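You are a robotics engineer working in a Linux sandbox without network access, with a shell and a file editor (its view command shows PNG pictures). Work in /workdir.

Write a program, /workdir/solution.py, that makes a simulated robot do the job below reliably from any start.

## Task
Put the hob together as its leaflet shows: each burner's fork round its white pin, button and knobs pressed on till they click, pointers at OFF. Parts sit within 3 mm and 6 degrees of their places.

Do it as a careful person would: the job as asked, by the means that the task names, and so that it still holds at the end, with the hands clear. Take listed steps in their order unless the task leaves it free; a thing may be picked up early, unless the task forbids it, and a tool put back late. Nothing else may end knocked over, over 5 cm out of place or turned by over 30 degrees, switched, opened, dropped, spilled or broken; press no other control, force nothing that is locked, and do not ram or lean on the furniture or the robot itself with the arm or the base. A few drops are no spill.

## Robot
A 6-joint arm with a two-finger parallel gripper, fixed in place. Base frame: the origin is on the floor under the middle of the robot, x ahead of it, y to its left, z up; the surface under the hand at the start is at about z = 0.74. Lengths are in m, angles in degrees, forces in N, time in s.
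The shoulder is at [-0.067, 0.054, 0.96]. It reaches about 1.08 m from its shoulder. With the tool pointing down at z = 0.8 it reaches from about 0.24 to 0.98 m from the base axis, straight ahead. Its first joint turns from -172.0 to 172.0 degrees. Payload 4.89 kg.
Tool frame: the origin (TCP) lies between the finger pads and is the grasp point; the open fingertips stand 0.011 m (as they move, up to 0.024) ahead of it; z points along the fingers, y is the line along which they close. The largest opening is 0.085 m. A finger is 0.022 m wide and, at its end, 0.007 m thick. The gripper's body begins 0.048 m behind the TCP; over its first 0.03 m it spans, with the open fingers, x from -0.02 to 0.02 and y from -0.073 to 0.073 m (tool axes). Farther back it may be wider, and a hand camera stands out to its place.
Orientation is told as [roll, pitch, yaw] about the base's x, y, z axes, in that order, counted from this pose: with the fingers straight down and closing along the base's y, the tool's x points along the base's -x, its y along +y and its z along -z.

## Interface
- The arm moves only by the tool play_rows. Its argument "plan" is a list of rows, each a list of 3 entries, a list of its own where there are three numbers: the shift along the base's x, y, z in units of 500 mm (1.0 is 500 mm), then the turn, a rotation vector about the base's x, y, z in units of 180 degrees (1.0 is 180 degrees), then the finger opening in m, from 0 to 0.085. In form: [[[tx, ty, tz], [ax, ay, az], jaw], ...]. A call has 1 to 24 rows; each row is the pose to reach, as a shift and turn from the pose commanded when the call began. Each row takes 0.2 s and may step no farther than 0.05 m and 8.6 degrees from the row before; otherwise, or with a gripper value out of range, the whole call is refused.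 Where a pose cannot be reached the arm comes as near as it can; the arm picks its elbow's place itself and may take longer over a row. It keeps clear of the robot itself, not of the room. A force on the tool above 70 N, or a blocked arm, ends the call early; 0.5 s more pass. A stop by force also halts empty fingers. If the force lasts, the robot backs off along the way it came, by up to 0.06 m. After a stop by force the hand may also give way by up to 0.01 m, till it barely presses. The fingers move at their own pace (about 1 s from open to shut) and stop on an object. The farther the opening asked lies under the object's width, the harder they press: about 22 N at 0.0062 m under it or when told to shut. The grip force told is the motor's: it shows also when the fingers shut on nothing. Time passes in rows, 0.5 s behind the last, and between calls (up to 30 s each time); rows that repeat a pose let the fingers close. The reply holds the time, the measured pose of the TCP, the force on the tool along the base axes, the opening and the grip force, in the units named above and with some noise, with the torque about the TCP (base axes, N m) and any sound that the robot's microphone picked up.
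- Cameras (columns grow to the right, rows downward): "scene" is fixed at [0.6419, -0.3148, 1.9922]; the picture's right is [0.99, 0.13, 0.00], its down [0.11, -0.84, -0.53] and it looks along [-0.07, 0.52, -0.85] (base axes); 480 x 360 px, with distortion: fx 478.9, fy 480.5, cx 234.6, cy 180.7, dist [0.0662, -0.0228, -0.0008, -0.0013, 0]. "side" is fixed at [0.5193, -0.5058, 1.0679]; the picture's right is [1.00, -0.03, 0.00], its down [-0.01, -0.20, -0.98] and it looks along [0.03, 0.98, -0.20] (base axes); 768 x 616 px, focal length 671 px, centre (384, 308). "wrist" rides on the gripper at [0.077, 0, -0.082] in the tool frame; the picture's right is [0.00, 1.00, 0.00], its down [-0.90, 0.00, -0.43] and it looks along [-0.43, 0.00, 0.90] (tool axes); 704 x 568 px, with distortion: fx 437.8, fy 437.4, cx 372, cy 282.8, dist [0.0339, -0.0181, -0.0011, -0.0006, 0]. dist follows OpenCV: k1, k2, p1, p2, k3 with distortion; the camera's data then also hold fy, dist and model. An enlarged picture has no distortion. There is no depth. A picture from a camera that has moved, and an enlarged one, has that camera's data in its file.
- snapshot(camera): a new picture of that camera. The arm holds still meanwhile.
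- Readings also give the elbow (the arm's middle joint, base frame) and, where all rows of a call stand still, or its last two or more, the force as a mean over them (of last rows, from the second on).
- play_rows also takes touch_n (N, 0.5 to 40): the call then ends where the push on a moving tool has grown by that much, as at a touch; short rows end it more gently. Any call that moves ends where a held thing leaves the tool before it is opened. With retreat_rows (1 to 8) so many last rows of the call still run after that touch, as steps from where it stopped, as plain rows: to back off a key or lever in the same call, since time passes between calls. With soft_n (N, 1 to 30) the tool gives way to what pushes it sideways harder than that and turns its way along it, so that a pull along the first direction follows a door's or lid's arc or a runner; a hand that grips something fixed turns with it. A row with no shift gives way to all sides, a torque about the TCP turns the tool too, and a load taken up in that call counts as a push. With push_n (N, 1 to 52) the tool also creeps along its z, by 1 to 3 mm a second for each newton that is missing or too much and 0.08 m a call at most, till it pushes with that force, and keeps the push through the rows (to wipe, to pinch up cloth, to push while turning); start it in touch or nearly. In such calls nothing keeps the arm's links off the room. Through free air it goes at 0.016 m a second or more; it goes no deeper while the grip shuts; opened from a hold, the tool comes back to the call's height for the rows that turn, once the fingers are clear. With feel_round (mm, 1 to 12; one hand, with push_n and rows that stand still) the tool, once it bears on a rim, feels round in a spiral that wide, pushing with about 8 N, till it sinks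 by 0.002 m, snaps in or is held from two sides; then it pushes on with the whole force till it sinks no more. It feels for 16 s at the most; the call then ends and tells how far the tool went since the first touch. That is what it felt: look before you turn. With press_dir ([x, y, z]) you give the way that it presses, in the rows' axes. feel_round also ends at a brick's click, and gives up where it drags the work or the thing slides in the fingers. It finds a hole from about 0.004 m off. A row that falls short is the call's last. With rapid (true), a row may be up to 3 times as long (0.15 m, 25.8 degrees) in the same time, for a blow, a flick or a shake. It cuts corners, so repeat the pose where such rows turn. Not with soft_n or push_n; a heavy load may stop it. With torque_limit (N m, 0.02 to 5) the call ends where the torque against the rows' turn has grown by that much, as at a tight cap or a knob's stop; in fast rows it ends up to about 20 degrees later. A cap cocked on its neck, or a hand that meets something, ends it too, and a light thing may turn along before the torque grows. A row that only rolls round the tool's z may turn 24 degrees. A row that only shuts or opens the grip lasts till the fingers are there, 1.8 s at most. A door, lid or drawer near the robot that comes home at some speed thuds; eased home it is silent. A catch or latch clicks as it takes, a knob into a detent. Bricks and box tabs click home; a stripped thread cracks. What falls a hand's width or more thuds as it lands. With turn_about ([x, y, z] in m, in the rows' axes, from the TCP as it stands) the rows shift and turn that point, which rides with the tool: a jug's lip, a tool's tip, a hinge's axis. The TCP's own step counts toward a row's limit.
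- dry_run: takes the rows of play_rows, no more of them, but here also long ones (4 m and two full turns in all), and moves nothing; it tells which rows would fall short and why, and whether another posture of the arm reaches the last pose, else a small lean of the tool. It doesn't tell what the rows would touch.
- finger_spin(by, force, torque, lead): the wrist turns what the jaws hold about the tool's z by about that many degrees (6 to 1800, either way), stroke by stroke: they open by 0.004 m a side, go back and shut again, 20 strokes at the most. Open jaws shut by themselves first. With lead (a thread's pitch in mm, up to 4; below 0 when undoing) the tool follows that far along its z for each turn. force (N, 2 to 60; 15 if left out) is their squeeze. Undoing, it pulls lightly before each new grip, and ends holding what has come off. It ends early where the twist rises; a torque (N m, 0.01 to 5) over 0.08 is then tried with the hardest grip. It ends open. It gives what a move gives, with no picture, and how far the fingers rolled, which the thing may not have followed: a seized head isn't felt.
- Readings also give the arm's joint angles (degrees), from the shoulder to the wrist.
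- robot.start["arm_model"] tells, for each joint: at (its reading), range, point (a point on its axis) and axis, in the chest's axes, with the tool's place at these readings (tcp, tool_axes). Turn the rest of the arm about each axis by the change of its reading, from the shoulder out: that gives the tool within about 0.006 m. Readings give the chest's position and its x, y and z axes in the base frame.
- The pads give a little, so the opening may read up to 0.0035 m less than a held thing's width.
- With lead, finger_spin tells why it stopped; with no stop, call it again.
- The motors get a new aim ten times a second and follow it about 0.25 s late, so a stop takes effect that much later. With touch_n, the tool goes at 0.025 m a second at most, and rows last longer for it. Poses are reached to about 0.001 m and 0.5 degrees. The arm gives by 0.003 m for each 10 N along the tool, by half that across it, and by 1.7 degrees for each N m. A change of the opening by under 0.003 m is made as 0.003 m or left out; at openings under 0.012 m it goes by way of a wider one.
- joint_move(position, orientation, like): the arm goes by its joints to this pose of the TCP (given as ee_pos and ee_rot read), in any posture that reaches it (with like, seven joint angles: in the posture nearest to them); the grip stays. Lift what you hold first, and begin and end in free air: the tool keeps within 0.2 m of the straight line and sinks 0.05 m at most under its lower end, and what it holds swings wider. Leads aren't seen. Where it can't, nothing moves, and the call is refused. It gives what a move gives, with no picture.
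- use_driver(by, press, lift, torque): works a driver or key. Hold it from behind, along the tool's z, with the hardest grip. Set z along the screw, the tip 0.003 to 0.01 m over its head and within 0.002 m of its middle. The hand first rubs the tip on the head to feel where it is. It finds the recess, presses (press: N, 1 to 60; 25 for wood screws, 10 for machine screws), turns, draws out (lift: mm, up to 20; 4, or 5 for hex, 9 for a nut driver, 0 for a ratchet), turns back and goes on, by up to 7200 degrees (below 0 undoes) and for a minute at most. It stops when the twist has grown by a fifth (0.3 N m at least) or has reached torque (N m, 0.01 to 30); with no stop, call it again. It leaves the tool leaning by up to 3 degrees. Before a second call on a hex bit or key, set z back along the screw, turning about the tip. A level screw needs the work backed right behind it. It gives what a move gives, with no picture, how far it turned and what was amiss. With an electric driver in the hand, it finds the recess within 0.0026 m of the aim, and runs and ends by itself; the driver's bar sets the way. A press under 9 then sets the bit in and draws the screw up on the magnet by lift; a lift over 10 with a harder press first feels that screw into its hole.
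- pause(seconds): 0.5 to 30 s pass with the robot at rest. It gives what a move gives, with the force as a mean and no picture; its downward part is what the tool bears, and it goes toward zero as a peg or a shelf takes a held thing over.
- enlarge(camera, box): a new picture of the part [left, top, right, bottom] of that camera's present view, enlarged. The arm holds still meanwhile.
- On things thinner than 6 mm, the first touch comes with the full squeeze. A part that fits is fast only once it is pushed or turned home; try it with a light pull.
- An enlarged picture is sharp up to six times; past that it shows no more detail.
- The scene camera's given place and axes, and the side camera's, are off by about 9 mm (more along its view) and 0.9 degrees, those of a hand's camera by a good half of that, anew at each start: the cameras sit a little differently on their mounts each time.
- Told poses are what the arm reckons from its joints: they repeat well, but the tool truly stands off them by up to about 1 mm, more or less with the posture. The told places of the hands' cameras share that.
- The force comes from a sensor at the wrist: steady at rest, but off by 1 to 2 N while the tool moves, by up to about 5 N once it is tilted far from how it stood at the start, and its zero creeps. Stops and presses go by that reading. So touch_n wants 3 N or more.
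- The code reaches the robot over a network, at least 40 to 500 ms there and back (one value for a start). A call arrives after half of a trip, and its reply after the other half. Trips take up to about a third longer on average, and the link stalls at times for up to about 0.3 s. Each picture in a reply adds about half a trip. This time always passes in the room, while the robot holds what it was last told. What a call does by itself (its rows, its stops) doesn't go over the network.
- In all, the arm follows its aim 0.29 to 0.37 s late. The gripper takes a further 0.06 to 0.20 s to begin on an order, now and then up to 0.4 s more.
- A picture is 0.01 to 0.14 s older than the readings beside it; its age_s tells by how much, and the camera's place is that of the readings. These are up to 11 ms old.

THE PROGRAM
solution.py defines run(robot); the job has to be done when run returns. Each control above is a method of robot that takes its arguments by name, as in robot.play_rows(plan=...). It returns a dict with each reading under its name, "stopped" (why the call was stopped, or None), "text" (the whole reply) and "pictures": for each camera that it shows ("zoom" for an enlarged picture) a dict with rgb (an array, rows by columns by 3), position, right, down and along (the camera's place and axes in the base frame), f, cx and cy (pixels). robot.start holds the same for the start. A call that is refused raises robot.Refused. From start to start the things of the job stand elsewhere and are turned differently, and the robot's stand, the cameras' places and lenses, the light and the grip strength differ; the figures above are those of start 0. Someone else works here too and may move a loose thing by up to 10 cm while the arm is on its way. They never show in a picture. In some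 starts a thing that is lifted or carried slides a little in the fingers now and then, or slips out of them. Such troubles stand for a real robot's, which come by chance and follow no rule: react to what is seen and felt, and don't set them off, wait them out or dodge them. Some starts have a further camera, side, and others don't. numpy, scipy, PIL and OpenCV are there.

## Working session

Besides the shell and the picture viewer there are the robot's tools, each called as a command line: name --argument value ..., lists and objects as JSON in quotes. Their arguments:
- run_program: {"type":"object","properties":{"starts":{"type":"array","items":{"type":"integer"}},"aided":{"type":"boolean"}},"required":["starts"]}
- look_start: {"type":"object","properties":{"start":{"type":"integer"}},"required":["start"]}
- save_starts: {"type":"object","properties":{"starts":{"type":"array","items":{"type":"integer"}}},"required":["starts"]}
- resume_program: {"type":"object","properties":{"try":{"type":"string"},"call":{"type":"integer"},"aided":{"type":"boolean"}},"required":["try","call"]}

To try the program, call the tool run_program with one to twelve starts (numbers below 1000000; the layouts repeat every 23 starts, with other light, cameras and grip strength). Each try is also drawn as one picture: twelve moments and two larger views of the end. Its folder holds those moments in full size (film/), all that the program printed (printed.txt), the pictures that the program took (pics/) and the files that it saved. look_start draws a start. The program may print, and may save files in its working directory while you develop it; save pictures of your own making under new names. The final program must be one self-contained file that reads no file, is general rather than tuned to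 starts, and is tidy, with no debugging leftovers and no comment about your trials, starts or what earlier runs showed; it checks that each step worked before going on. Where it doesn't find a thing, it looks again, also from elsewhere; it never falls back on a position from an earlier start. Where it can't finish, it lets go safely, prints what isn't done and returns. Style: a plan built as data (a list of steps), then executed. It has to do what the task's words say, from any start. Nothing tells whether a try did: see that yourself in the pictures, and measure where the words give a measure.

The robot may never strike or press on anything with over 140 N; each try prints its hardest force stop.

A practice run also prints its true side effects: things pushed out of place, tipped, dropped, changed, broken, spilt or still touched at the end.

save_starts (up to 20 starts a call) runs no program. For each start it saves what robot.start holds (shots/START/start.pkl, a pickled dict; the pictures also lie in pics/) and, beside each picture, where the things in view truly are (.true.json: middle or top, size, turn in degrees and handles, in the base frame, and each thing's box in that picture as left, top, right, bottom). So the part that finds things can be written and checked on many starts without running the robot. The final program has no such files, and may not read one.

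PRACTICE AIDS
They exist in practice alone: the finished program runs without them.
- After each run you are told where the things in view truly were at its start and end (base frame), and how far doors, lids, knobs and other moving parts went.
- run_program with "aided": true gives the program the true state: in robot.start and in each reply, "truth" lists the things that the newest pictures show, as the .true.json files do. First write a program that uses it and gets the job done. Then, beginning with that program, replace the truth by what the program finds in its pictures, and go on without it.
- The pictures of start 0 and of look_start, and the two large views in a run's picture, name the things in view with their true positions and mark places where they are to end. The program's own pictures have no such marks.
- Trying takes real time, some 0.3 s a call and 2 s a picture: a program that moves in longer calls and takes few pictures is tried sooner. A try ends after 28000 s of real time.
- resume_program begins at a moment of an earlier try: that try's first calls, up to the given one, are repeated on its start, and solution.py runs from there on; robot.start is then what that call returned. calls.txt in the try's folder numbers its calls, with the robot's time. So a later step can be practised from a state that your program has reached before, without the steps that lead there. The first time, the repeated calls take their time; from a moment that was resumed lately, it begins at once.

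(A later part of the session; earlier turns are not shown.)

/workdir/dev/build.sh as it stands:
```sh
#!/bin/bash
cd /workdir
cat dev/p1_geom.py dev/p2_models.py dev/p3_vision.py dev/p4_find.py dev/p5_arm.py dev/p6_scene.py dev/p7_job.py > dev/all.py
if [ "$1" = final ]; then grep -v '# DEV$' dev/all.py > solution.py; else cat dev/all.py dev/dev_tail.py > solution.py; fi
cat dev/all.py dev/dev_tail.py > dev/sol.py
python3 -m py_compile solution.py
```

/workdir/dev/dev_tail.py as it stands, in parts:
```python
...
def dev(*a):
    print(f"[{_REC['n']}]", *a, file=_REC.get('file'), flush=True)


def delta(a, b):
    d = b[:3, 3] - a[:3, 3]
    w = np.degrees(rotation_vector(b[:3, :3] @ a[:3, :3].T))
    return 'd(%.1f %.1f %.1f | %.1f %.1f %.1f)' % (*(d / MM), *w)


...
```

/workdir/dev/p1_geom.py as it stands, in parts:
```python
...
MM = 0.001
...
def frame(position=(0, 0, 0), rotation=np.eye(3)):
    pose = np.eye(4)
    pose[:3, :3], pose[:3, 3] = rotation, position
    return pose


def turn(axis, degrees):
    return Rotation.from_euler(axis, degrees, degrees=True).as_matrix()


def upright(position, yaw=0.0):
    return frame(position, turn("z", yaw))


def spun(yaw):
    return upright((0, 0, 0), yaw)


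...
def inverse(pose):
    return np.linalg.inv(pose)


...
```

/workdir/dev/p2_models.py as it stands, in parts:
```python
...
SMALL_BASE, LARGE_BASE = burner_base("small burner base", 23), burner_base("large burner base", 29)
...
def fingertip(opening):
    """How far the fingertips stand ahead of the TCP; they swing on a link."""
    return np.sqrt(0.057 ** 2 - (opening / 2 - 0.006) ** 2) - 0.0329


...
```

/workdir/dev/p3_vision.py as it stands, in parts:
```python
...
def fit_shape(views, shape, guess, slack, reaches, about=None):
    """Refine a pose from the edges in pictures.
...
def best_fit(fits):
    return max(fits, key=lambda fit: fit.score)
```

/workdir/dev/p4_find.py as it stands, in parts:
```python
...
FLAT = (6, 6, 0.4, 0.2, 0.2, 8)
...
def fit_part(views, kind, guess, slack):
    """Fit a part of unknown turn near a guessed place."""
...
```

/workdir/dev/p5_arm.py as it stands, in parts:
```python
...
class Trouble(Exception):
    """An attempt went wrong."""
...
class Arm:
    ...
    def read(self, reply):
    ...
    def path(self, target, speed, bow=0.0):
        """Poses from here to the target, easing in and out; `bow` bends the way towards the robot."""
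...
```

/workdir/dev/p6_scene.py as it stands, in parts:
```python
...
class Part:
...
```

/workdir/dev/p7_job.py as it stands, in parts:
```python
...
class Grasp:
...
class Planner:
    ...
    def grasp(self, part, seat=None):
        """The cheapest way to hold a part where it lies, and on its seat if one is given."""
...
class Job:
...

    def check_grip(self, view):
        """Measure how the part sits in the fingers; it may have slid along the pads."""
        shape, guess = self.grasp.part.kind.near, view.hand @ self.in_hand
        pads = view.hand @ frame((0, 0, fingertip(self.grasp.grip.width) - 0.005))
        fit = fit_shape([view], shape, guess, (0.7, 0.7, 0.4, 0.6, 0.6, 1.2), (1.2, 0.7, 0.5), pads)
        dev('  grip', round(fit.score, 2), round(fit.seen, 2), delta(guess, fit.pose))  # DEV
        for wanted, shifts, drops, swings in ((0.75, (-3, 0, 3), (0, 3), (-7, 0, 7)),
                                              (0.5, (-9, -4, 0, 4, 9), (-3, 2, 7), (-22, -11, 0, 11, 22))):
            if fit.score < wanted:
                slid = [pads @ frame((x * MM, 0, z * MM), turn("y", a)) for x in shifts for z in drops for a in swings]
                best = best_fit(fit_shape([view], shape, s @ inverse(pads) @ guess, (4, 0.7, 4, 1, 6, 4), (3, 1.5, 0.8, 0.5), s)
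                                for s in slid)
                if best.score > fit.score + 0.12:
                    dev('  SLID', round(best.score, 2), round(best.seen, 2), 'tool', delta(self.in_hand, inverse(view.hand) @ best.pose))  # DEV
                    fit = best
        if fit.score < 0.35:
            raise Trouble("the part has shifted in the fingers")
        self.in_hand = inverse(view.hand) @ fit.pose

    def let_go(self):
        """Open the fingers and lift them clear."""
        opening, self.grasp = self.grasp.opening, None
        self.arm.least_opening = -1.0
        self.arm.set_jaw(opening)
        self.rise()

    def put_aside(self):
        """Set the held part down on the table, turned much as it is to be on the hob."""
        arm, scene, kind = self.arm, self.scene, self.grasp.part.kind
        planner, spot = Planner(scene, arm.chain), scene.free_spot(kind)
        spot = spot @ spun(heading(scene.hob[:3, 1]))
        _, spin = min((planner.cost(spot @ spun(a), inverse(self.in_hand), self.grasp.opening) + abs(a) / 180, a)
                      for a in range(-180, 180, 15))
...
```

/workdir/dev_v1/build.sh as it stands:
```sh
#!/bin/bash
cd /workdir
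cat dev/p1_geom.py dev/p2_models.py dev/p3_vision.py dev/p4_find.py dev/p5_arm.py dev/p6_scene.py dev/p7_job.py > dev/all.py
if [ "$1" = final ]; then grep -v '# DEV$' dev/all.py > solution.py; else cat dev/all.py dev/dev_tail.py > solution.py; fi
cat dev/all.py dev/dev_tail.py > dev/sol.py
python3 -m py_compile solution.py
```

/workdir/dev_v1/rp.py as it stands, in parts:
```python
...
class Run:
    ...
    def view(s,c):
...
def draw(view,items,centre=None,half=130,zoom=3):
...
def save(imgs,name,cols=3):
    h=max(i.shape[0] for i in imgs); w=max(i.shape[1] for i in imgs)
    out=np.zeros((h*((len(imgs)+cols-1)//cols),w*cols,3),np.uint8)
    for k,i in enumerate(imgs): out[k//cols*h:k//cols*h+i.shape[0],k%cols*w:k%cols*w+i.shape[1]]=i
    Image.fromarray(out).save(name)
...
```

View /tmp/a.png

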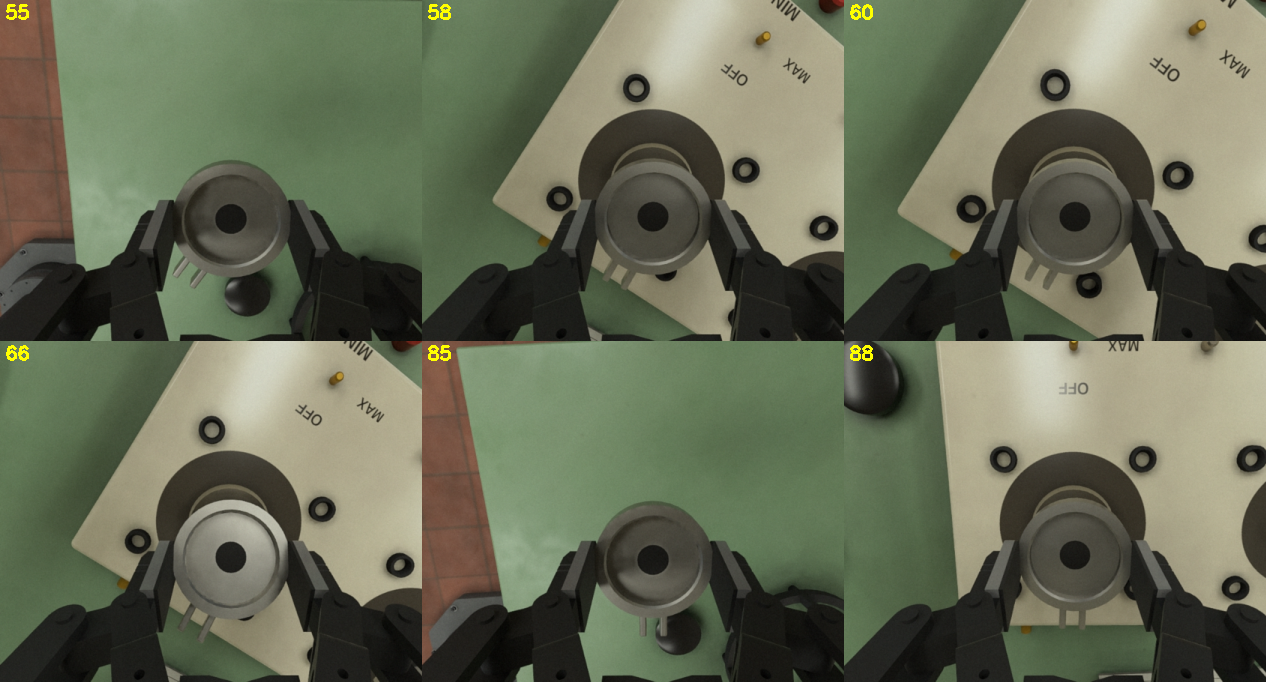

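```bash
cd /workdir; cat > /tmp/t1.py <<'E'
import sys; sys.path.insert(0,'/workdir/dev')
from rp import *
r=Run(11,9)
v55=r.view(55); v58=r.view(58); v60=r.view(60); v66=r.view(66)
kind=LARGE_BASE
# in-hand at 55
v51=r.view(51)
p=best_fit([fit_part([v51],kind,upright((-0.004,0.928,0.7397)),FLAT)]).pose
r.view(51)
for n,k,rep in r.log[52:53]: r.arm.read(rep)
ih=inverse(r.arm.pose)@p
f=fit_shape([v55],kind.near,v55.hand@ih,(0.7,0.7,0.4,0.6,0.6,1.2),(1.2,0.7,0.5),v55.hand@frame((0,0,fingertip(0.058)-0.005)))
ih=inverse(v55.hand)@f.pose; print(f.score)
ims=[]
for v in (v55,v58,v60,v66):
    pads=v.hand@frame((0,0,fingertip(0.058)-0.005)); guess=v.hand@ih
    slid=[pads@frame((x*MM,0,z*MM),turn('y',a)) for x in (-6,-3,0,3,6) for z in (-3,0,3,6) for a in (-14,-7,0,7,14)]
    fits=[fit_shape([v],kind.near,s@inverse(pads)@guess,(4,0.7,4,1,6,4),(3,1.5,0.8,0.5),s) for s in slid]
    fits.sort(key=lambda f:-f.score)
    for f in fits[:60:8]: print(round(f.score,2),delta(ih,inverse(v.hand)@f.pose))
    print()
    ims.append(draw(v,[(kind.near,guess),(kind.near,fits[0].pose)],half=125,zoom=3))
save(ims,'/tmp/a.png',2)
E
python3 /tmp/t1.py
```

```text
0.8909090909090909
0.96 d(-1.1 -0.1 0.6 | 0.4 -1.8 -0.5)
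0.95 d(-0.8 -0.1 0.4 | 0.6 -1.5 -0.5)
0.95 d(-0.2 0.2 0.1 | -0.2 -0.4 -1.0)
0.93 d(-1.4 0.2 1.0 | -0.4 -2.1 -0.8)
0.59 d(1.5 -0.1 -0.7 | -0.2 3.2 3.2)
0.46 d(-3.4 0.2 2.9 | -0.3 8.0 0.0)
0.37 d(-4.8 0.3 2.0 | -0.1 3.2 2.3)
0.34 d(-2.4 -0.1 8.2 | 0.0 12.5 -2.9)

0.72 d(-0.2 -0.1 1.6 | 0.6 -1.2 -0.5)
0.72 d(-0.2 -0.1 1.6 | 0.6 -1.2 -0.6)
0.56 d(2.2 0.2 0.6 | -0.2 4.1 -1.9)
0.52 d(2.6 0.1 0.6 | -0.6 5.2 1.9)
0.43 d(-4.4 0.1 1.1 | 0.0 -16.2 -0.3)
0.4 d(-3.4 0.2 4.9 | -0.3 6.2 -0.4)
0.32 d(0.9 0.2 9.3 | 0.1 4.0 -0.8)
0.27 d(1.9 0.2 5.1 | -0.1 17.0 -0.4)

0.74 d(0.2 -0.2 1.3 | 0.0 -0.5 3.7)
0.72 d(0.0 -0.1 1.5 | 0.6 -0.8 -0.7)
0.7 d(0.1 -0.1 1.4 | 0.7 -0.6 -0.7)
0.49 d(-4.8 0.0 1.3 | 0.1 -17.3 -0.1)
0.39 d(-4.6 0.0 -1.5 | -0.0 -18.4 0.7)
0.36 d(-3.5 0.2 4.9 | -0.4 6.1 -0.4)
0.34 d(-2.3 0.0 -3.2 | 0.1 -14.9 -0.7)
0.27 d(2.5 0.2 5.1 | -0.1 12.4 -0.1)

0.8 d(-4.7 0.3 0.5 | 0.6 -17.8 -3.7)
0.74 d(-4.4 0.2 0.7 | 0.4 -16.7 -2.4)
0.7 d(-3.9 0.2 0.8 | 0.2 -14.8 -2.5)
0.44 d(-0.6 0.1 7.1 | -0.2 -0.5 -0.4)
0.39 d(1.8 0.0 2.2 | -0.3 3.8 0.2)
0.35 d(-6.1 0.4 4.6 | -0.1 -3.0 -0.6)
0.31 d(0.6 -0.2 9.2 | 0.2 3.8 0.6)
0.28 d(6.2 -0.1 0.2 | 0.5 -3.7 -1.8)
```

View /tmp/a.png

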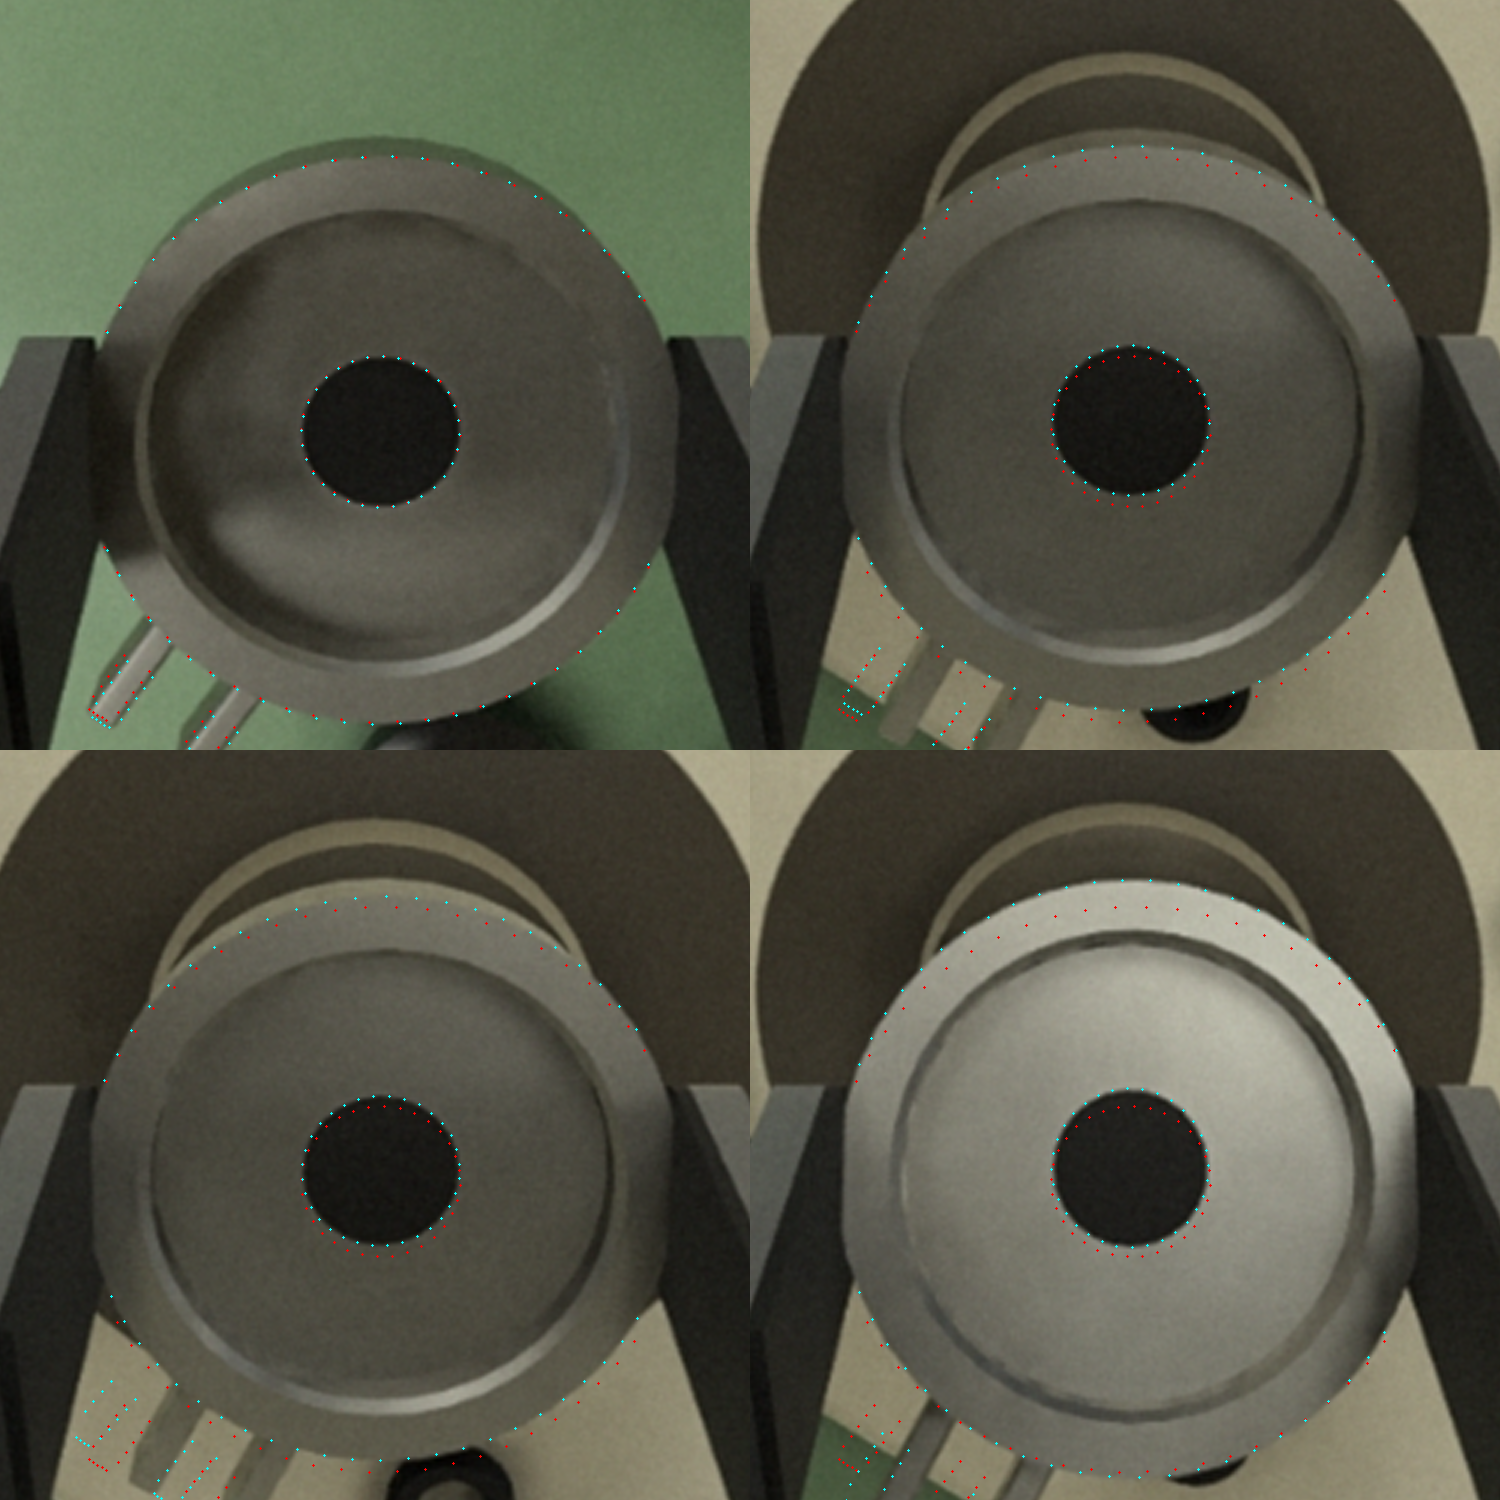

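```bash
cd /workdir; python3 - <<'E'
p='dev/p7_job.py'; s=open(p).read()
old=s[s.index("    def check_grip(self, view):"):s.index("    def let_go(self):")]
new='''    def check_grip(self, view):
        """Measure how the part sits in the fingers; it may have slid along the pads or turned between them."""
        kind, guess = self.grasp.part.kind, view.hand @ self.in_hand
        pads = view.hand @ frame((0, 0, fingertip(self.grasp.grip.width) - 0.005))

        def refine(pose):
            return fit_shape([view], kind.near, pose, (0.7, 0.7, 0.4, 0.6, 0.6, 1.2), (1.2, 0.7, 0.5), pads)

        def slid(about):
            return fit_shape([view], kind.near, about @ inverse(pads) @ guess, (4, 0.7, 4, 1, 6, 4), (3, 1.5, 0.8, 0.5), about)

        def turned(fit):
            if kind.period < 360 or fit.score > 0.88:
                return fit
            best = best_fit(refine(fit.pose @ spun(angle)) for angle in range(-21, 22, 3))
            return best if best.score > fit.score + 0.08 else fit

        fit = turned(refine(guess))
        dev('  grip', round(fit.score, 2), round(fit.seen, 2), delta(guess, fit.pose))  # DEV
        for wanted, shifts, drops, swings in ((0.78, (-3, 0, 3), (0, 3), (-7, 0, 7)),
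                                              (0.55, (-9, -4, 0, 4, 9), (-3, 2, 7), (-22, -11, 0, 11, 22))):
            if fit.score < wanted:
                best = turned(best_fit(slid(pads @ frame((x * MM, 0, z * MM), turn("y", angle)))
                                       for x in shifts for z in drops for angle in swings))
                if best.score > fit.score + 0.12:
                    dev('  SLID', round(best.score, 2), round(best.seen, 2), 'tool', delta(self.in_hand, inverse(view.hand) @ best.pose))  # DEV
                    fit = best
        if fit.score < 0.35:
            raise Trouble("the part has shifted in the fingers")
        self.in_hand = inverse(view.hand) @ fit.pose

'''
open(p,'w').write(s.replace(old,new))
E
dev/build.sh
cat > /tmp/t1.py <<'E'
import sys; sys.path.insert(0,'/workdir/dev')
from rp import *
r=Run(11,9)
v55=r.view(55); v58=r.view(58); v60=r.view(60); v66=r.view(66)
kind=LARGE_BASE
v51=r.view(51)
p=best_fit([fit_part([v51],kind,upright((-0.004,0.928,0.7397)),FLAT)]).pose
for n,k,rep in r.log[52:53]: r.arm.read(rep)
j=Job.__new__(Job); j.grasp=Grasp(Part(kind,p),0,kind.grips[0]); j.in_hand=inverse(r.arm.pose)@p
for v in (v55,v58,v60,v66): j.check_grip(v)
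E
python3 /tmp/t1.py
```

```text
[0]   grip 0.89 0.87 d(0.9 0.8 -0.1 | 0.1 -0.0 -0.8)
[0]   grip 0.83 0.86 d(-0.1 -1.1 -0.6 | -0.5 -0.2 8.3)
[0]   grip 0.89 0.86 d(0.3 0.2 -0.0 | 0.2 -0.8 -0.3)
[0]   grip 0.5 0.87 d(-0.1 -0.1 0.1 | 0.2 0.0 0.4)
[0]   SLID 0.84 0.87 tool d(-4.8 0.1 -0.2 | 0.0 -16.0 -0.5)
```

run_program --starts '[14,15,16,17,18,19,20,21,22,23,24,25]'

```text
start 14: the program ran to its end; ended at 424 s after 258 calls; force stops 0; side effects: none; picture: runs/012_start14/film.png
truly, at the start (base frame, m): tabletop hob middle [0.503, 0.613, 0.783], turned -128.0 degrees; small burner base middle [0.411, 0.312, 0.751], turned -82.0 degrees; small flame ring middle [0.353, 0.824, 0.748], turned 19.0 degrees; small burner cap middle [0.238, 0.678, 0.747], turned 45.0 degrees; pan support middle [0.228, 0.951, 0.766], turned 141.0 degrees; large burner base middle [0.125, 0.656, 0.751], turned 33.0 degrees; large flame ring middle [0.64, 0.226, 0.748], turned -145.0 degrees; large burner cap middle [0.553, 0.37, 0.747], turned -175.0 degrees; pan support middle [0.767, 0.493, 0.766], turned -92.0 degrees; hob knob middle [0.183, 0.75, 0.753], turned 5.0 degrees; hob knob middle [0.329, 0.428, 0.753], turned -40.0 degrees; igniter button middle [0.251, 0.503, 0.748], turned 145.0 degrees
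truly, at the end (base frame, m): tabletop hob middle [0.503, 0.613, 0.783], turned -128.0 degrees; small burner base middle [0.582, 0.663, 0.806], turned -128.0 degrees; small flame ring middle [0.577, 0.668, 0.82], turned -49.0 degrees; small burner cap middle [0.576, 0.668, 0.83], turned -7.0 degrees; pan support middle [0.469, 0.528, 0.821], turned 52.0 degrees; large burner base middle [0.474, 0.524, 0.806], turned -128.0 degrees; large flame ring middle [0.468, 0.529, 0.82], turned -150.0 degrees; large burner cap middle [0.468, 0.529, 0.83], turned 179.0 degrees; pan support middle [0.576, 0.667, 0.821], turned -128.0 degrees; hob knob middle [0.479, 0.743, 0.809], turned -128.0 degrees; hob knob middle [0.371, 0.604, 0.809], turned -128.0 degrees; igniter button middle [0.425, 0.673, 0.804], turned 137.0 degrees; hob leaflet middle [0.674, 0.886, 0.873], turned -45.0 degrees
small burner base: the part is no longer as it was
The hob is assembled.
real 281 cpu 30

start 15: the program ran to its end; ended at 396 s after 252 calls; force stops 0; side effects: none; picture: runs/012_start15/film.png
truly, at the start (base frame, m): tabletop hob middle [0.432, 0.589, 0.783], turned -47.0 degrees; small burner base middle [0.522, 0.322, 0.751], turned 117.0 degrees; small flame ring middle [0.251, 0.78, 0.748], turned -54.0 degrees; small burner cap middle [0.071, 0.738, 0.747], turned -179.0 degrees; pan support middle [0.217, 0.956, 0.766], turned 99.0 degrees; large burner base middle [0.259, 0.472, 0.751], turned -13.0 degrees; large flame ring middle [0.605, 0.191, 0.748], turned -132.0 degrees; large burner cap middle [0.622, 0.379, 0.747], turned 15.0 degrees; pan support middle [0.787, 0.337, 0.766], turned -152.0 degrees; hob knob middle [0.167, 0.64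, 0.753], turned 75.0 degrees; hob knob middle [0.414, 0.347, 0.753], turned -45.0 degrees; igniter button middle [0.321, 0.383, 0.748], turned -151.0 degrees
truly, at the end (base frame, m): tabletop hob middle [0.432, 0.589, 0.783], turned -47.0 degrees; small burner base middle [0.396, 0.675, 0.806], turned -47.0 degrees; small flame ring middle [0.391, 0.67, 0.82], turned -57.0 degrees; small burner cap middle [0.39, 0.671, 0.83], turned 165.0 degrees; pan support middle [0.39, 0.671, 0.821], turned 133.0 degrees; large burner base middle [0.515, 0.546, 0.806], turned -47.0 degrees; large flame ring middle [0.51, 0.541, 0.82], turned -93.0 degrees; large burner cap middle [0.511, 0.541, 0.83], turned 32.0 degrees; pan support middle [0.511, 0.541, 0.821], turned -137.0 degrees; hob knob middle [0.301, 0.587, 0.809], turned -47.0 degrees; hob knob middle [0.42, 0.458, 0.809], turned -47.0 degrees; igniter button middle [0.36, 0.522, 0.804], turned -152.0 degrees; hob leaflet middle [0.676, 0.709, 0.873], turned -45.0 degrees
The hob is assembled.
real 282 cpu 29

start 16: the program ran to its end; ended at 388 s after 254 calls; force stops 0; side effects: none; picture: runs/012_start16/film.png
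truly, at the start (base frame, m): tabletop hob middle [0.495, 0.636, 0.783], turned -45.0 degrees; small burner base middle [0.465, 0.403, 0.751], turned 37.0 degrees; small flame ring middle [0.082, 0.824, 0.748], turned 99.0 degrees; small burner cap middle [0.305, 0.558, 0.747], turned -66.0 degrees; pan support middle [0.371, 0.945, 0.766], turned 175.0 degrees; large burner base middle [0.245, 0.776, 0.751], turned 177.0 degrees; large flame ring middle [0.693, 0.278, 0.748], turned -41.0 degrees; large burner cap middle [0.529, 0.34, 0.747], turned -53.0 degrees; pan support middle [0.769, 0.421, 0.766], turned -98.0 degrees; hob knob middle [0.27, 0.621, 0.753], turned 53.0 degrees; hob knob middle [0.408, 0.451, 0.753], turned -172.0 degrees; igniter button middle [0.35, 0.509, 0.748], turned -79.0 degrees
truly, at the end (base frame, m): tabletop hob middle [0.495, 0.636, 0.783], turned -45.0 degrees; small burner base middle [0.455, 0.721, 0.806], turned -45.0 degrees; small flame ring middle [0.451, 0.716, 0.82], turned 69.0 degrees; small burner cap middle [0.45, 0.715, 0.83], turned -80.0 degrees; pan support middle [0.451, 0.716, 0.821], turned -135.0 degrees; large burner base middle [0.58, 0.597, 0.806], turned -45.0 degrees; large flame ring middle [0.574, 0.591, 0.82], turned -13.0 degrees; large burner cap middle [0.575, 0.592, 0.83], turned -39.0 degrees; pan support middle [0.575, 0.592, 0.821], turned -135.0 degrees; hob knob middle [0.363, 0.629, 0.809], turned -45.0 degrees; hob knob middle [0.488, 0.505, 0.809], turned -45.0 degrees; igniter button middle [0.426, 0.567, 0.804], turned -81.0 degrees; hob leaflet middle [0.78, 0.812, 0.873], turned -52.0 degrees
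left knob: the fingers have no room
The hob is assembled.
real 280 cpu 29

start 17: the program ran to its end; ended at 433 s after 255 calls; force stops 0; side effects: none; picture: runs/012_start17/film.png
truly, at the start (base frame, m): tabletop hob middle [0.497, 0.545, 0.783], turned -44.0 degrees; small burner base middle [0.48, 0.284, 0.751], turned 15.0 degrees; small flame ring middle [0.239, 0.741, 0.748], turned 58.0 degrees; small burner cap middle [0.067, 0.707, 0.747], turned 129.0 degrees; pan support middle [0.327, 0.894, 0.766], turned 85.0 degrees; large burner base middle [0.215, 0.62, 0.751], turned 54.0 degrees; large flame ring middle [0.616, 0.221, 0.748], turned -108.0 degrees; large burner cap middle [0.646, 0.102, 0.747], turned 29.0 degrees; pan support middle [0.846, 0.445, 0.766], turned 138.0 degrees; hob knob middle [0.226, 0.479, 0.753], turned 15.0 degrees; hob knob middle [0.399, 0.386, 0.753], turned -75.0 degrees; igniter button middle [0.319, 0.482, 0.748], turned -96.0 degrees
truly, at the end (base frame, m): tabletop hob middle [0.497, 0.545, 0.783], turned -44.0 degrees; small burner base middle [0.455, 0.628, 0.806], turned -43.0 degrees; small flame ring middle [0.451, 0.624, 0.82], turned 42.0 degrees; small burner cap middle [0.451, 0.624, 0.83], turned 100.0 degrees; pan support middle [0.451, 0.624, 0.821], turned 136.0 degrees; large burner base middle [0.583, 0.507, 0.806], turned -43.0 degrees; large flame ring middle [0.578, 0.502, 0.82], turned -88.0 degrees; large burner cap middle [0.578, 0.502, 0.83], turned 59.0 degrees; pan support middle [0.578, 0.502, 0.821], turned 46.0 degrees; hob knob middle [0.366, 0.534, 0.809], turned -44.0 degrees; hob knob middle [0.494, 0.413, 0.809], turned -44.0 degrees;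 igniter button middle [0.43, 0.474, 0.804], turned -94.0 degrees; hob leaflet middle [0.68, 0.771, 0.873], turned -45.0 degrees
right knob: the part left the fingers
The hob is assembled.
real 289 cpu 29

start 18: the program ran to its end; ended at 728 s after 323 calls; force stops 0; side effects: none; picture: runs/012_start18/film.png
truly, at the start (base frame, m): tabletop hob middle [0.463, 0.624, 0.783], turned -44.0 degrees; small burner base middle [0.624, 0.218, 0.751], turned -43.0 degrees; small flame ring middle [0.058, 0.847, 0.748], turned -147.0 degrees; small burner cap middle [0.161, 0.713, 0.747], turned 79.0 degrees; pan support middle [0.361, 0.966, 0.766], turned -108.0 degrees; large burner base middle [0.242, 0.757, 0.751], turned -44.0 degrees; large flame ring middle [0.565, 0.287, 0.748], turned 177.0 degrees; large burner cap middle [0.702, 0.15, 0.747], turned -58.0 degrees; pan support middle [0.739, 0.429, 0.766], turned -92.0 degrees; hob knob middle [0.281, 0.542, 0.753], turned 12.0 degrees; hob knob middle [0.46, 0.345, 0.753], turned 145.0 degrees; igniter button middle [0.308, 0.454, 0.748], turned 42.0 degrees
truly, at the end (base frame, m): tabletop hob middle [0.463, 0.624, 0.783], turned -44.0 degrees; small burner base middle [0.625, 0.22, 0.751], turned 137.0 degrees; small flame ring middle [0.058, 0.847, 0.748], turned -147.0 degrees; small burner cap middle [0.161, 0.713, 0.747], turned 79.0 degrees; pan support middle [0.361, 0.966, 0.766], turned -108.0 degrees; large burner base middle [0.242, 0.757, 0.751], turned -44.0 degrees; large flame ring middle [0.565, 0.287, 0.748], turned 176.0 degrees; large burner cap middle [0.702, 0.15, 0.747], turned -58.0 degrees; pan support middle [0.739, 0.429, 0.766], turned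 -92.0 degrees; hob knob middle [0.281, 0.542, 0.753], turned 12.0 degrees; hob knob middle [0.46, 0.345, 0.753], turned 145.0 degrees; igniter button middle [0.308, 0.454, 0.748], turned 42.0 degrees
small burner base: the part left the fingers
small burner base: the part left the fingers
Not done: small burner base, large burner base, small flame ring, large flame ring, small burner cap, large burner cap, igniter button, left knob, right knob, pan support of the small burner, pan support of the large burner
real 532 cpu 184

start 19: the program ran to its end; ended at 457 s after 269 calls; force stops 0; side effects: none; picture: runs/012_start19/film.png
truly, at the start (base frame, m): tabletop hob middle [0.494, 0.705, 0.783], turned 125.0 degrees; small burner base middle [0.666, 0.338, 0.751], turned 8.0 degrees; small flame ring middle [0.081, 0.789, 0.748], turned 72.0 degrees; small burner cap middle [0.169, 0.808, 0.747], turned 127.0 degrees; pan support middle [0.338, 0.974, 0.766], turned 146.0 degrees; large burner base middle [0.109, 0.908, 0.751], turned 65.0 degrees; large flame ring middle [0.709, 0.214, 0.748], turned 84.0 degrees; large burner cap middle [0.534, 0.332, 0.747], turned -53.0 degrees; pan support middle [0.771, 0.488, 0.766], turned -94.0 degrees; hob knob middle [0.213, 0.703, 0.753], turned 125.0 degrees; hob knob middle [0.452, 0.447, 0.753], turned -26.0 degrees; igniter button middle [0.357, 0.49, 0.748], turned 158.0 degrees
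truly, at the end (base frame, m): tabletop hob middle [0.494, 0.705, 0.783], turned 125.0 degrees; small burner base middle [0.519, 0.615, 0.806], turned 126.0 degrees; small flame ring middle [0.525, 0.619, 0.82], turned 50.0 degrees; small burner cap middle [0.525, 0.619, 0.83], turned 103.0 degrees; pan support middle [0.422, 0.762, 0.821], turned 125.0 degrees; large burner base middle [0.417, 0.758, 0.806], turned 125.0 degrees; large flame ring middle [0.423, 0.762, 0.82], turned 134.0 degrees; large burner cap middle [0.422, 0.763, 0.83], turned -17.0 degrees; pan support middle [0.525, 0.619, 0.821], turned -55.0 degrees; hob knob middle [0.523, 0.834, 0.809], turned 125.0 degrees; hob knob middle [0.625, 0.69, 0.809], turned 125.0 degrees; igniter button middle [0.574, 0.762, 0.804], turned 163.0 degrees; hob leaflet middle [0.715, 0.902, 0.873], turned -45.0 degrees
small burner base: the part is no longer as it was
right knob: the part is no longer where it was
The hob is assembled.
real 299 cpu 31

start 20: the program ran to its end; ended at 457 s after 250 calls; force stops 0; side effects: none; picture: runs/012_start20/film.png
truly, at the start (base frame, m): tabletop hob middle [0.436, 0.705, 0.783], turned -47.0 degrees; small burner base middle [0.598, 0.32, 0.751], turned 140.0 degrees; small flame ring middle [0.121, 0.799, 0.748], turned -136.0 degrees; small burner cap middle [0.147, 0.699, 0.747], turned 117.0 degrees; pan support middle [0.235, 0.942, 0.766], turned 131.0 degrees; large burner base middle [0.02, 0.935, 0.751], turned -16.0 degrees; large flame ring middle [0.425, 0.436, 0.748], turned -135.0 degrees; large burner cap middle [0.558, 0.403, 0.747], turned -164.0 degrees; pan support middle [0.73, 0.505, 0.766], turned 32.0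 degrees; hob knob middle [0.209, 0.631, 0.753], turned 159.0 degrees; hob knob middle [0.318, 0.573, 0.753], turned 52.0 degrees; igniter button middle [0.246, 0.582, 0.748], turned 85.0 degrees
truly, at the end (base frame, m): tabletop hob middle [0.436, 0.705, 0.783], turned -47.0 degrees; small burner base middle [0.4, 0.791, 0.806], turned -47.0 degrees; small flame ring middle [0.395, 0.787, 0.82], turned -152.0 degrees; small burner cap middle [0.394, 0.787, 0.83], turned 104.0 degrees; pan support middle [0.395, 0.787, 0.821], turned 133.0 degrees; large burner base middle [0.519, 0.662, 0.806], turned -47.0 degrees; large flame ring middle [0.514, 0.658, 0.82], turned -122.0 degrees; large burner cap middle [0.514, 0.659, 0.83], turned -149.0 degrees; pan support middle [0.515, 0.658, 0.821], turned 133.0 degrees; hob knob middle [0.304, 0.703, 0.809], turned -47.0 degrees; hob knob middle [0.424, 0.574, 0.809], turned -47.0 degrees; igniter button middle [0.364, 0.639, 0.804], turned 81.0 degrees; hob leaflet middle [0.617, 0.94, 0.873], turned -36.0 degrees
The hob is assembled.
real 283 cpu 27

start 21: the program ran to its end; ended at 408 s after 258 calls; force stops 0; side effects: none; picture: runs/012_start21/film.png
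truly, at the start (base frame, m): tabletop hob middle [0.488, 0.645, 0.783], turned -138.0 degrees; small burner base middle [0.506, 0.249, 0.751], turned -85.0 degrees; small flame ring middle [0.159, 0.69, 0.748], turned 120.0 degrees; small burner cap middle [0.284, 0.525, 0.747], turned -123.0 degrees; pan support middle [0.31, 0.808, 0.766], turned -143.0 degrees; large burner base middle [0.07, 0.829, 0.751], turned -107.0 degrees; large flame ring middle [0.685, 0.229, 0.748], turned -161.0 degrees; large burner cap middle [0.595, 0.412, 0.747], turned -10.0 degrees; pan support middle [0.828, 0.341, 0.766], turned 11.0 degrees; hob knob middle [0.211, 0.576, 0.753], turned -88.0 degrees; hob knob middle [0.441, 0.351, 0.753], turned -68.0 degrees; igniter button middle [0.396, 0.385, 0.748], turned -2.0 degrees
truly, at the end (base frame, m): tabletop hob middle [0.488, 0.645, 0.783], turned -138.0 degrees; small burner base middle [0.575, 0.68, 0.806], turned -138.0 degrees; small flame ring middle [0.57, 0.685, 0.82], turned 146.0 degrees; small burner cap middle [0.571, 0.685, 0.83], turned -95.0 degrees; pan support middle [0.571, 0.686, 0.821], turned -138.0 degrees; large burner base middle [0.445, 0.562, 0.806], turned -138.0 degrees; large flame ring middle [0.44, 0.567, 0.82], turned -77.0 degrees; large burner cap middle [0.44, 0.567, 0.83], turned 58.0 degrees; pan support middle [0.439, 0.567, 0.821], turned 132.0 degrees; hob knob middle [0.488, 0.777, 0.809], turned -138.0 degrees; hob knob middle [0.357, 0.659, 0.809], turned -138.0 degrees; igniter button middle [0.423, 0.718, 0.804], turned 40.0 degrees; hob leaflet middle [0.743, 0.823, 0.873], turned -45.0 degrees
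The hob is assembled.
real 291 cpu 32

start 22: the program ran to its end; ended at 478 s after 251 calls; force stops 0; side effects: none; picture: runs/012_start22/film.png
truly, at the start (base frame, m): tabletop hob middle [0.527, 0.673, 0.783], turned -43.0 degrees; small burner base middle [0.537, 0.391, 0.751], turned 113.0 degrees; small flame ring middle [0.19, 0.936, 0.748], turned 28.0 degrees; small burner cap middle [0.178, 0.843, 0.747], turned -159.0 degrees; pan support middle [0.394, 0.969, 0.766], turned 121.0 degrees; large burner base middle [0.29, 0.763, 0.751], turned -46.0 degrees; large flame ring middle [0.664, 0.417, 0.748], turned -101.0 degrees; large burner cap middle [0.73, 0.303, 0.747], turned 73.0 degrees; pan support middle [0.874, 0.472, 0.766], turned 147.0 degrees; hob knob middle [0.4, 0.541, 0.753], turned 152.0 degrees; hob knob middle [0.488, 0.453, 0.753], turned -25.0 degrees; igniter button middle [0.435, 0.486, 0.748], turned 31.0 degrees
truly, at the end (base frame, m): tabletop hob middle [0.527, 0.673, 0.783], turned -43.0 degrees; small burner base middle [0.484, 0.756, 0.806], turned -43.0 degrees; small flame ring middle [0.479, 0.752, 0.82], turned -1.0 degrees; small burner cap middle [0.479, 0.751, 0.83], turned 173.0 degrees; pan support middle [0.479, 0.752, 0.821], turned 137.0 degrees; large burner base middle [0.612, 0.637, 0.806], turned -43.0 degrees; large flame ring middle [0.608, 0.632, 0.82], turned -73.0 degrees; large burner cap middle [0.608, 0.632, 0.83], turned 105.0 degrees; pan support middle [0.608, 0.633, 0.821], turned 137.0 degrees; hob knob middle [0.395, 0.662, 0.809], turned -42.0 degrees; hob knob middle [0.524, 0.542, 0.809], turned -43.0 degrees; igniter button middle [0.46, 0.602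, 0.804], turned 44.0 degrees; hob leaflet middle [0.706, 0.952, 0.873], turned -44.0 degrees
The hob is assembled.
real 297 cpu 31

start 23: the program ran to its end; ended at 672 s after 284 calls; force stops 0; side effects: none; picture: runs/012_start23/film.png
truly, at the start (base frame, m): tabletop hob middle [0.599, 0.531, 0.783], turned -138.0 degrees; small burner base middle [0.6, 0.257, 0.751], turned 79.0 degrees; small flame ring middle [0.236, 0.802, 0.748], turned -166.0 degrees; small burner cap middle [0.333, 0.567, 0.747], turned -163.0 degrees; pan support middle [0.379, 0.901, 0.766], turned -51.0 degrees; large burner base middle [0.139, 0.661, 0.751], turned -157.0 degrees; large flame ring middle [0.819, 0.152, 0.748], turned -64.0 degrees; large burner cap middle [0.715, 0.285, 0.747], turned 25.0 degrees; pan support middle [0.853, 0.384, 0.766], turned -117.0 degrees; hob knob middle [0.37, 0.434, 0.753], turned -163.0 degrees; hob knob middle [0.449, 0.341, 0.753], turned 85.0 degrees; igniter button middle [0.423, 0.398, 0.748], turned -47.0 degrees
truly, at the end (base frame, m): tabletop hob middle [0.599, 0.531, 0.783], turned -138.0 degrees; small burner base middle [0.589, 0.177, 0.751], turned -48.0 degrees; small flame ring middle [0.236, 0.802, 0.748], turned -166.0 degrees; small burner cap middle [0.333, 0.567, 0.747], turned -163.0 degrees; pan support middle [0.379, 0.901, 0.766], turned -51.0 degrees; large burner base middle [0.139, 0.661, 0.751], turned -157.0 degrees; large flame ring middle [0.819, 0.152, 0.748], turned -64.0 degrees; large burner cap middle [0.715, 0.285, 0.747], turned 25.0 degrees; pan support middle [0.853, 0.384, 0.766], turned -117.0 degrees; hob knob middle [0.37, 0.434, 0.753], turned -163.0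 degrees; hob knob middle [0.449, 0.341, 0.753], turned 85.0 degrees; igniter button middle [0.423, 0.398, 0.748], turned -47.0 degrees
small burner base: the part is no longer as it was
small burner base: the part left the fingers
small burner base: the small burner base cannot be got at
small burner base: the small burner base cannot be got at
small burner base: the small burner base cannot be got at
small burner base: the small burner base cannot be got at
Not done: small burner base, large burner base, small flame ring, large flame ring, small burner cap, large burner cap, igniter button, left knob, right knob, pan support of the small burner, pan support of the large burner
real 508 cpu 181

start 24: the program ran to its end; ended at 479 s after 244 calls; force stops 0; side effects: none; picture: runs/012_start24/film.png
truly, at the start (base frame, m): tabletop hob middle [0.556, 0.706, 0.783], turned -54.0 degrees; small burner base middle [0.693, 0.327, 0.751], turned -99.0 degrees; small flame ring middle [0.109, 0.927, 0.748], turned -158.0 degrees; small burner cap middle [0.293, 0.815, 0.747], turned -40.0 degrees; pan support middle [0.259, 0.958, 0.766], turned 37.0 degrees; large burner base middle [0.237, 0.715, 0.751], turned 44.0 degrees; large flame ring middle [0.806, 0.261, 0.748], turned -144.0 degrees; large burner cap middle [0.644, 0.442, 0.747], turned -45.0 degrees; pan support middle [0.839, 0.461, 0.766], turned -74.0 degrees; hob knob middle [0.307, 0.668, 0.753], turned -14.0 degrees; hob knob middle [0.541, 0.382, 0.753], turned -90.0 degrees; igniter button middle [0.437, 0.504, 0.748], turned -77.0 degrees
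truly, at the end (base frame, m): tabletop hob middle [0.556, 0.706, 0.783], turned -54.0 degrees; small burner base middle [0.53, 0.795, 0.806], turned -54.0 degrees; small flame ring middle [0.525, 0.791, 0.82], turned 166.0 degrees; small burner cap middle [0.524, 0.792, 0.83], turned -22.0 degrees; pan support middle [0.525, 0.791, 0.821], turned 36.0 degrees; large burner base middle [0.633, 0.653, 0.806], turned -54.0 degrees; large flame ring middle [0.628, 0.649, 0.82], turned -120.0 degrees; large burner cap middle [0.628, 0.649, 0.83], turned -39.0 degrees; pan support middle [0.628, 0.649, 0.821], turned -54.0 degrees; hob knob middle [0.425, 0.72, 0.809], turned -54.0 degrees; hob knob middle [0.528, 0.577, 0.809], turned -54.0 degrees; igniter button middle [0.477, 0.648, 0.804], turned -73.0 degrees; hob leaflet middle [0.776, 0.897, 0.873], turned -51.0 degrees
The hob is assembled.
real 301 cpu 31

start 25: the program ran to its end; ended at 402 s after 250 calls; force stops 0; side effects: none; picture: runs/012_start25/film.png
truly, at the start (base frame, m): tabletop hob middle [0.418, 0.713, 0.783], turned -41.0 degrees; small burner base middle [0.581, 0.483, 0.751], turned -17.0 degrees; small flame ring middle [0.102, 0.81, 0.748], turned -98.0 degrees; small burner cap middle [0.004, 0.868, 0.747], turned -128.0 degrees; pan support middle [0.189, 0.939, 0.766], turned -61.0 degrees; large burner base middle [0.14, 0.702, 0.751], turned 149.0 degrees; large flame ring middle [0.694, 0.534, 0.748], turned -97.0 degrees; large burner cap middle [0.709, 0.192, 0.747], turned -22.0 degrees; pan support middle [0.768, 0.365, 0.766], turned 131.0 degrees; hob knob middle [0.216, 0.647, 0.753], turned -175.0 degrees; hob knob middle [0.387, 0.475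, 0.753], turned 90.0 degrees; igniter button middle [0.392, 0.384, 0.748], turned 20.0 degrees
truly, at the end (base frame, m): tabletop hob middle [0.418, 0.713, 0.783], turned -41.0 degrees; small burner base middle [0.373, 0.795, 0.806], turned -41.0 degrees; small flame ring middle [0.368, 0.791, 0.82], turned -111.0 degrees; small burner cap middle [0.369, 0.79, 0.83], turned -155.0 degrees; pan support middle [0.369, 0.79, 0.821], turned -41.0 degrees; large burner base middle [0.505, 0.679, 0.806], turned -41.0 degrees; large flame ring middle [0.5, 0.674, 0.82], turned -81.0 degrees; large burner cap middle [0.5, 0.674, 0.83], turned 26.0 degrees; pan support middle [0.5, 0.674, 0.821], turned 138.0 degrees; hob knob middle [0.287, 0.698, 0.809], turned -41.0 degrees; hob knob middle [0.419, 0.582, 0.809], turned -41.0 degrees; igniter button middle [0.353, 0.64, 0.804], turned 39.0 degrees; hob leaflet middle [0.681, 0.847, 0.873], turned -50.0 degrees
The hob is assembled.
real 273 cpu 27
```

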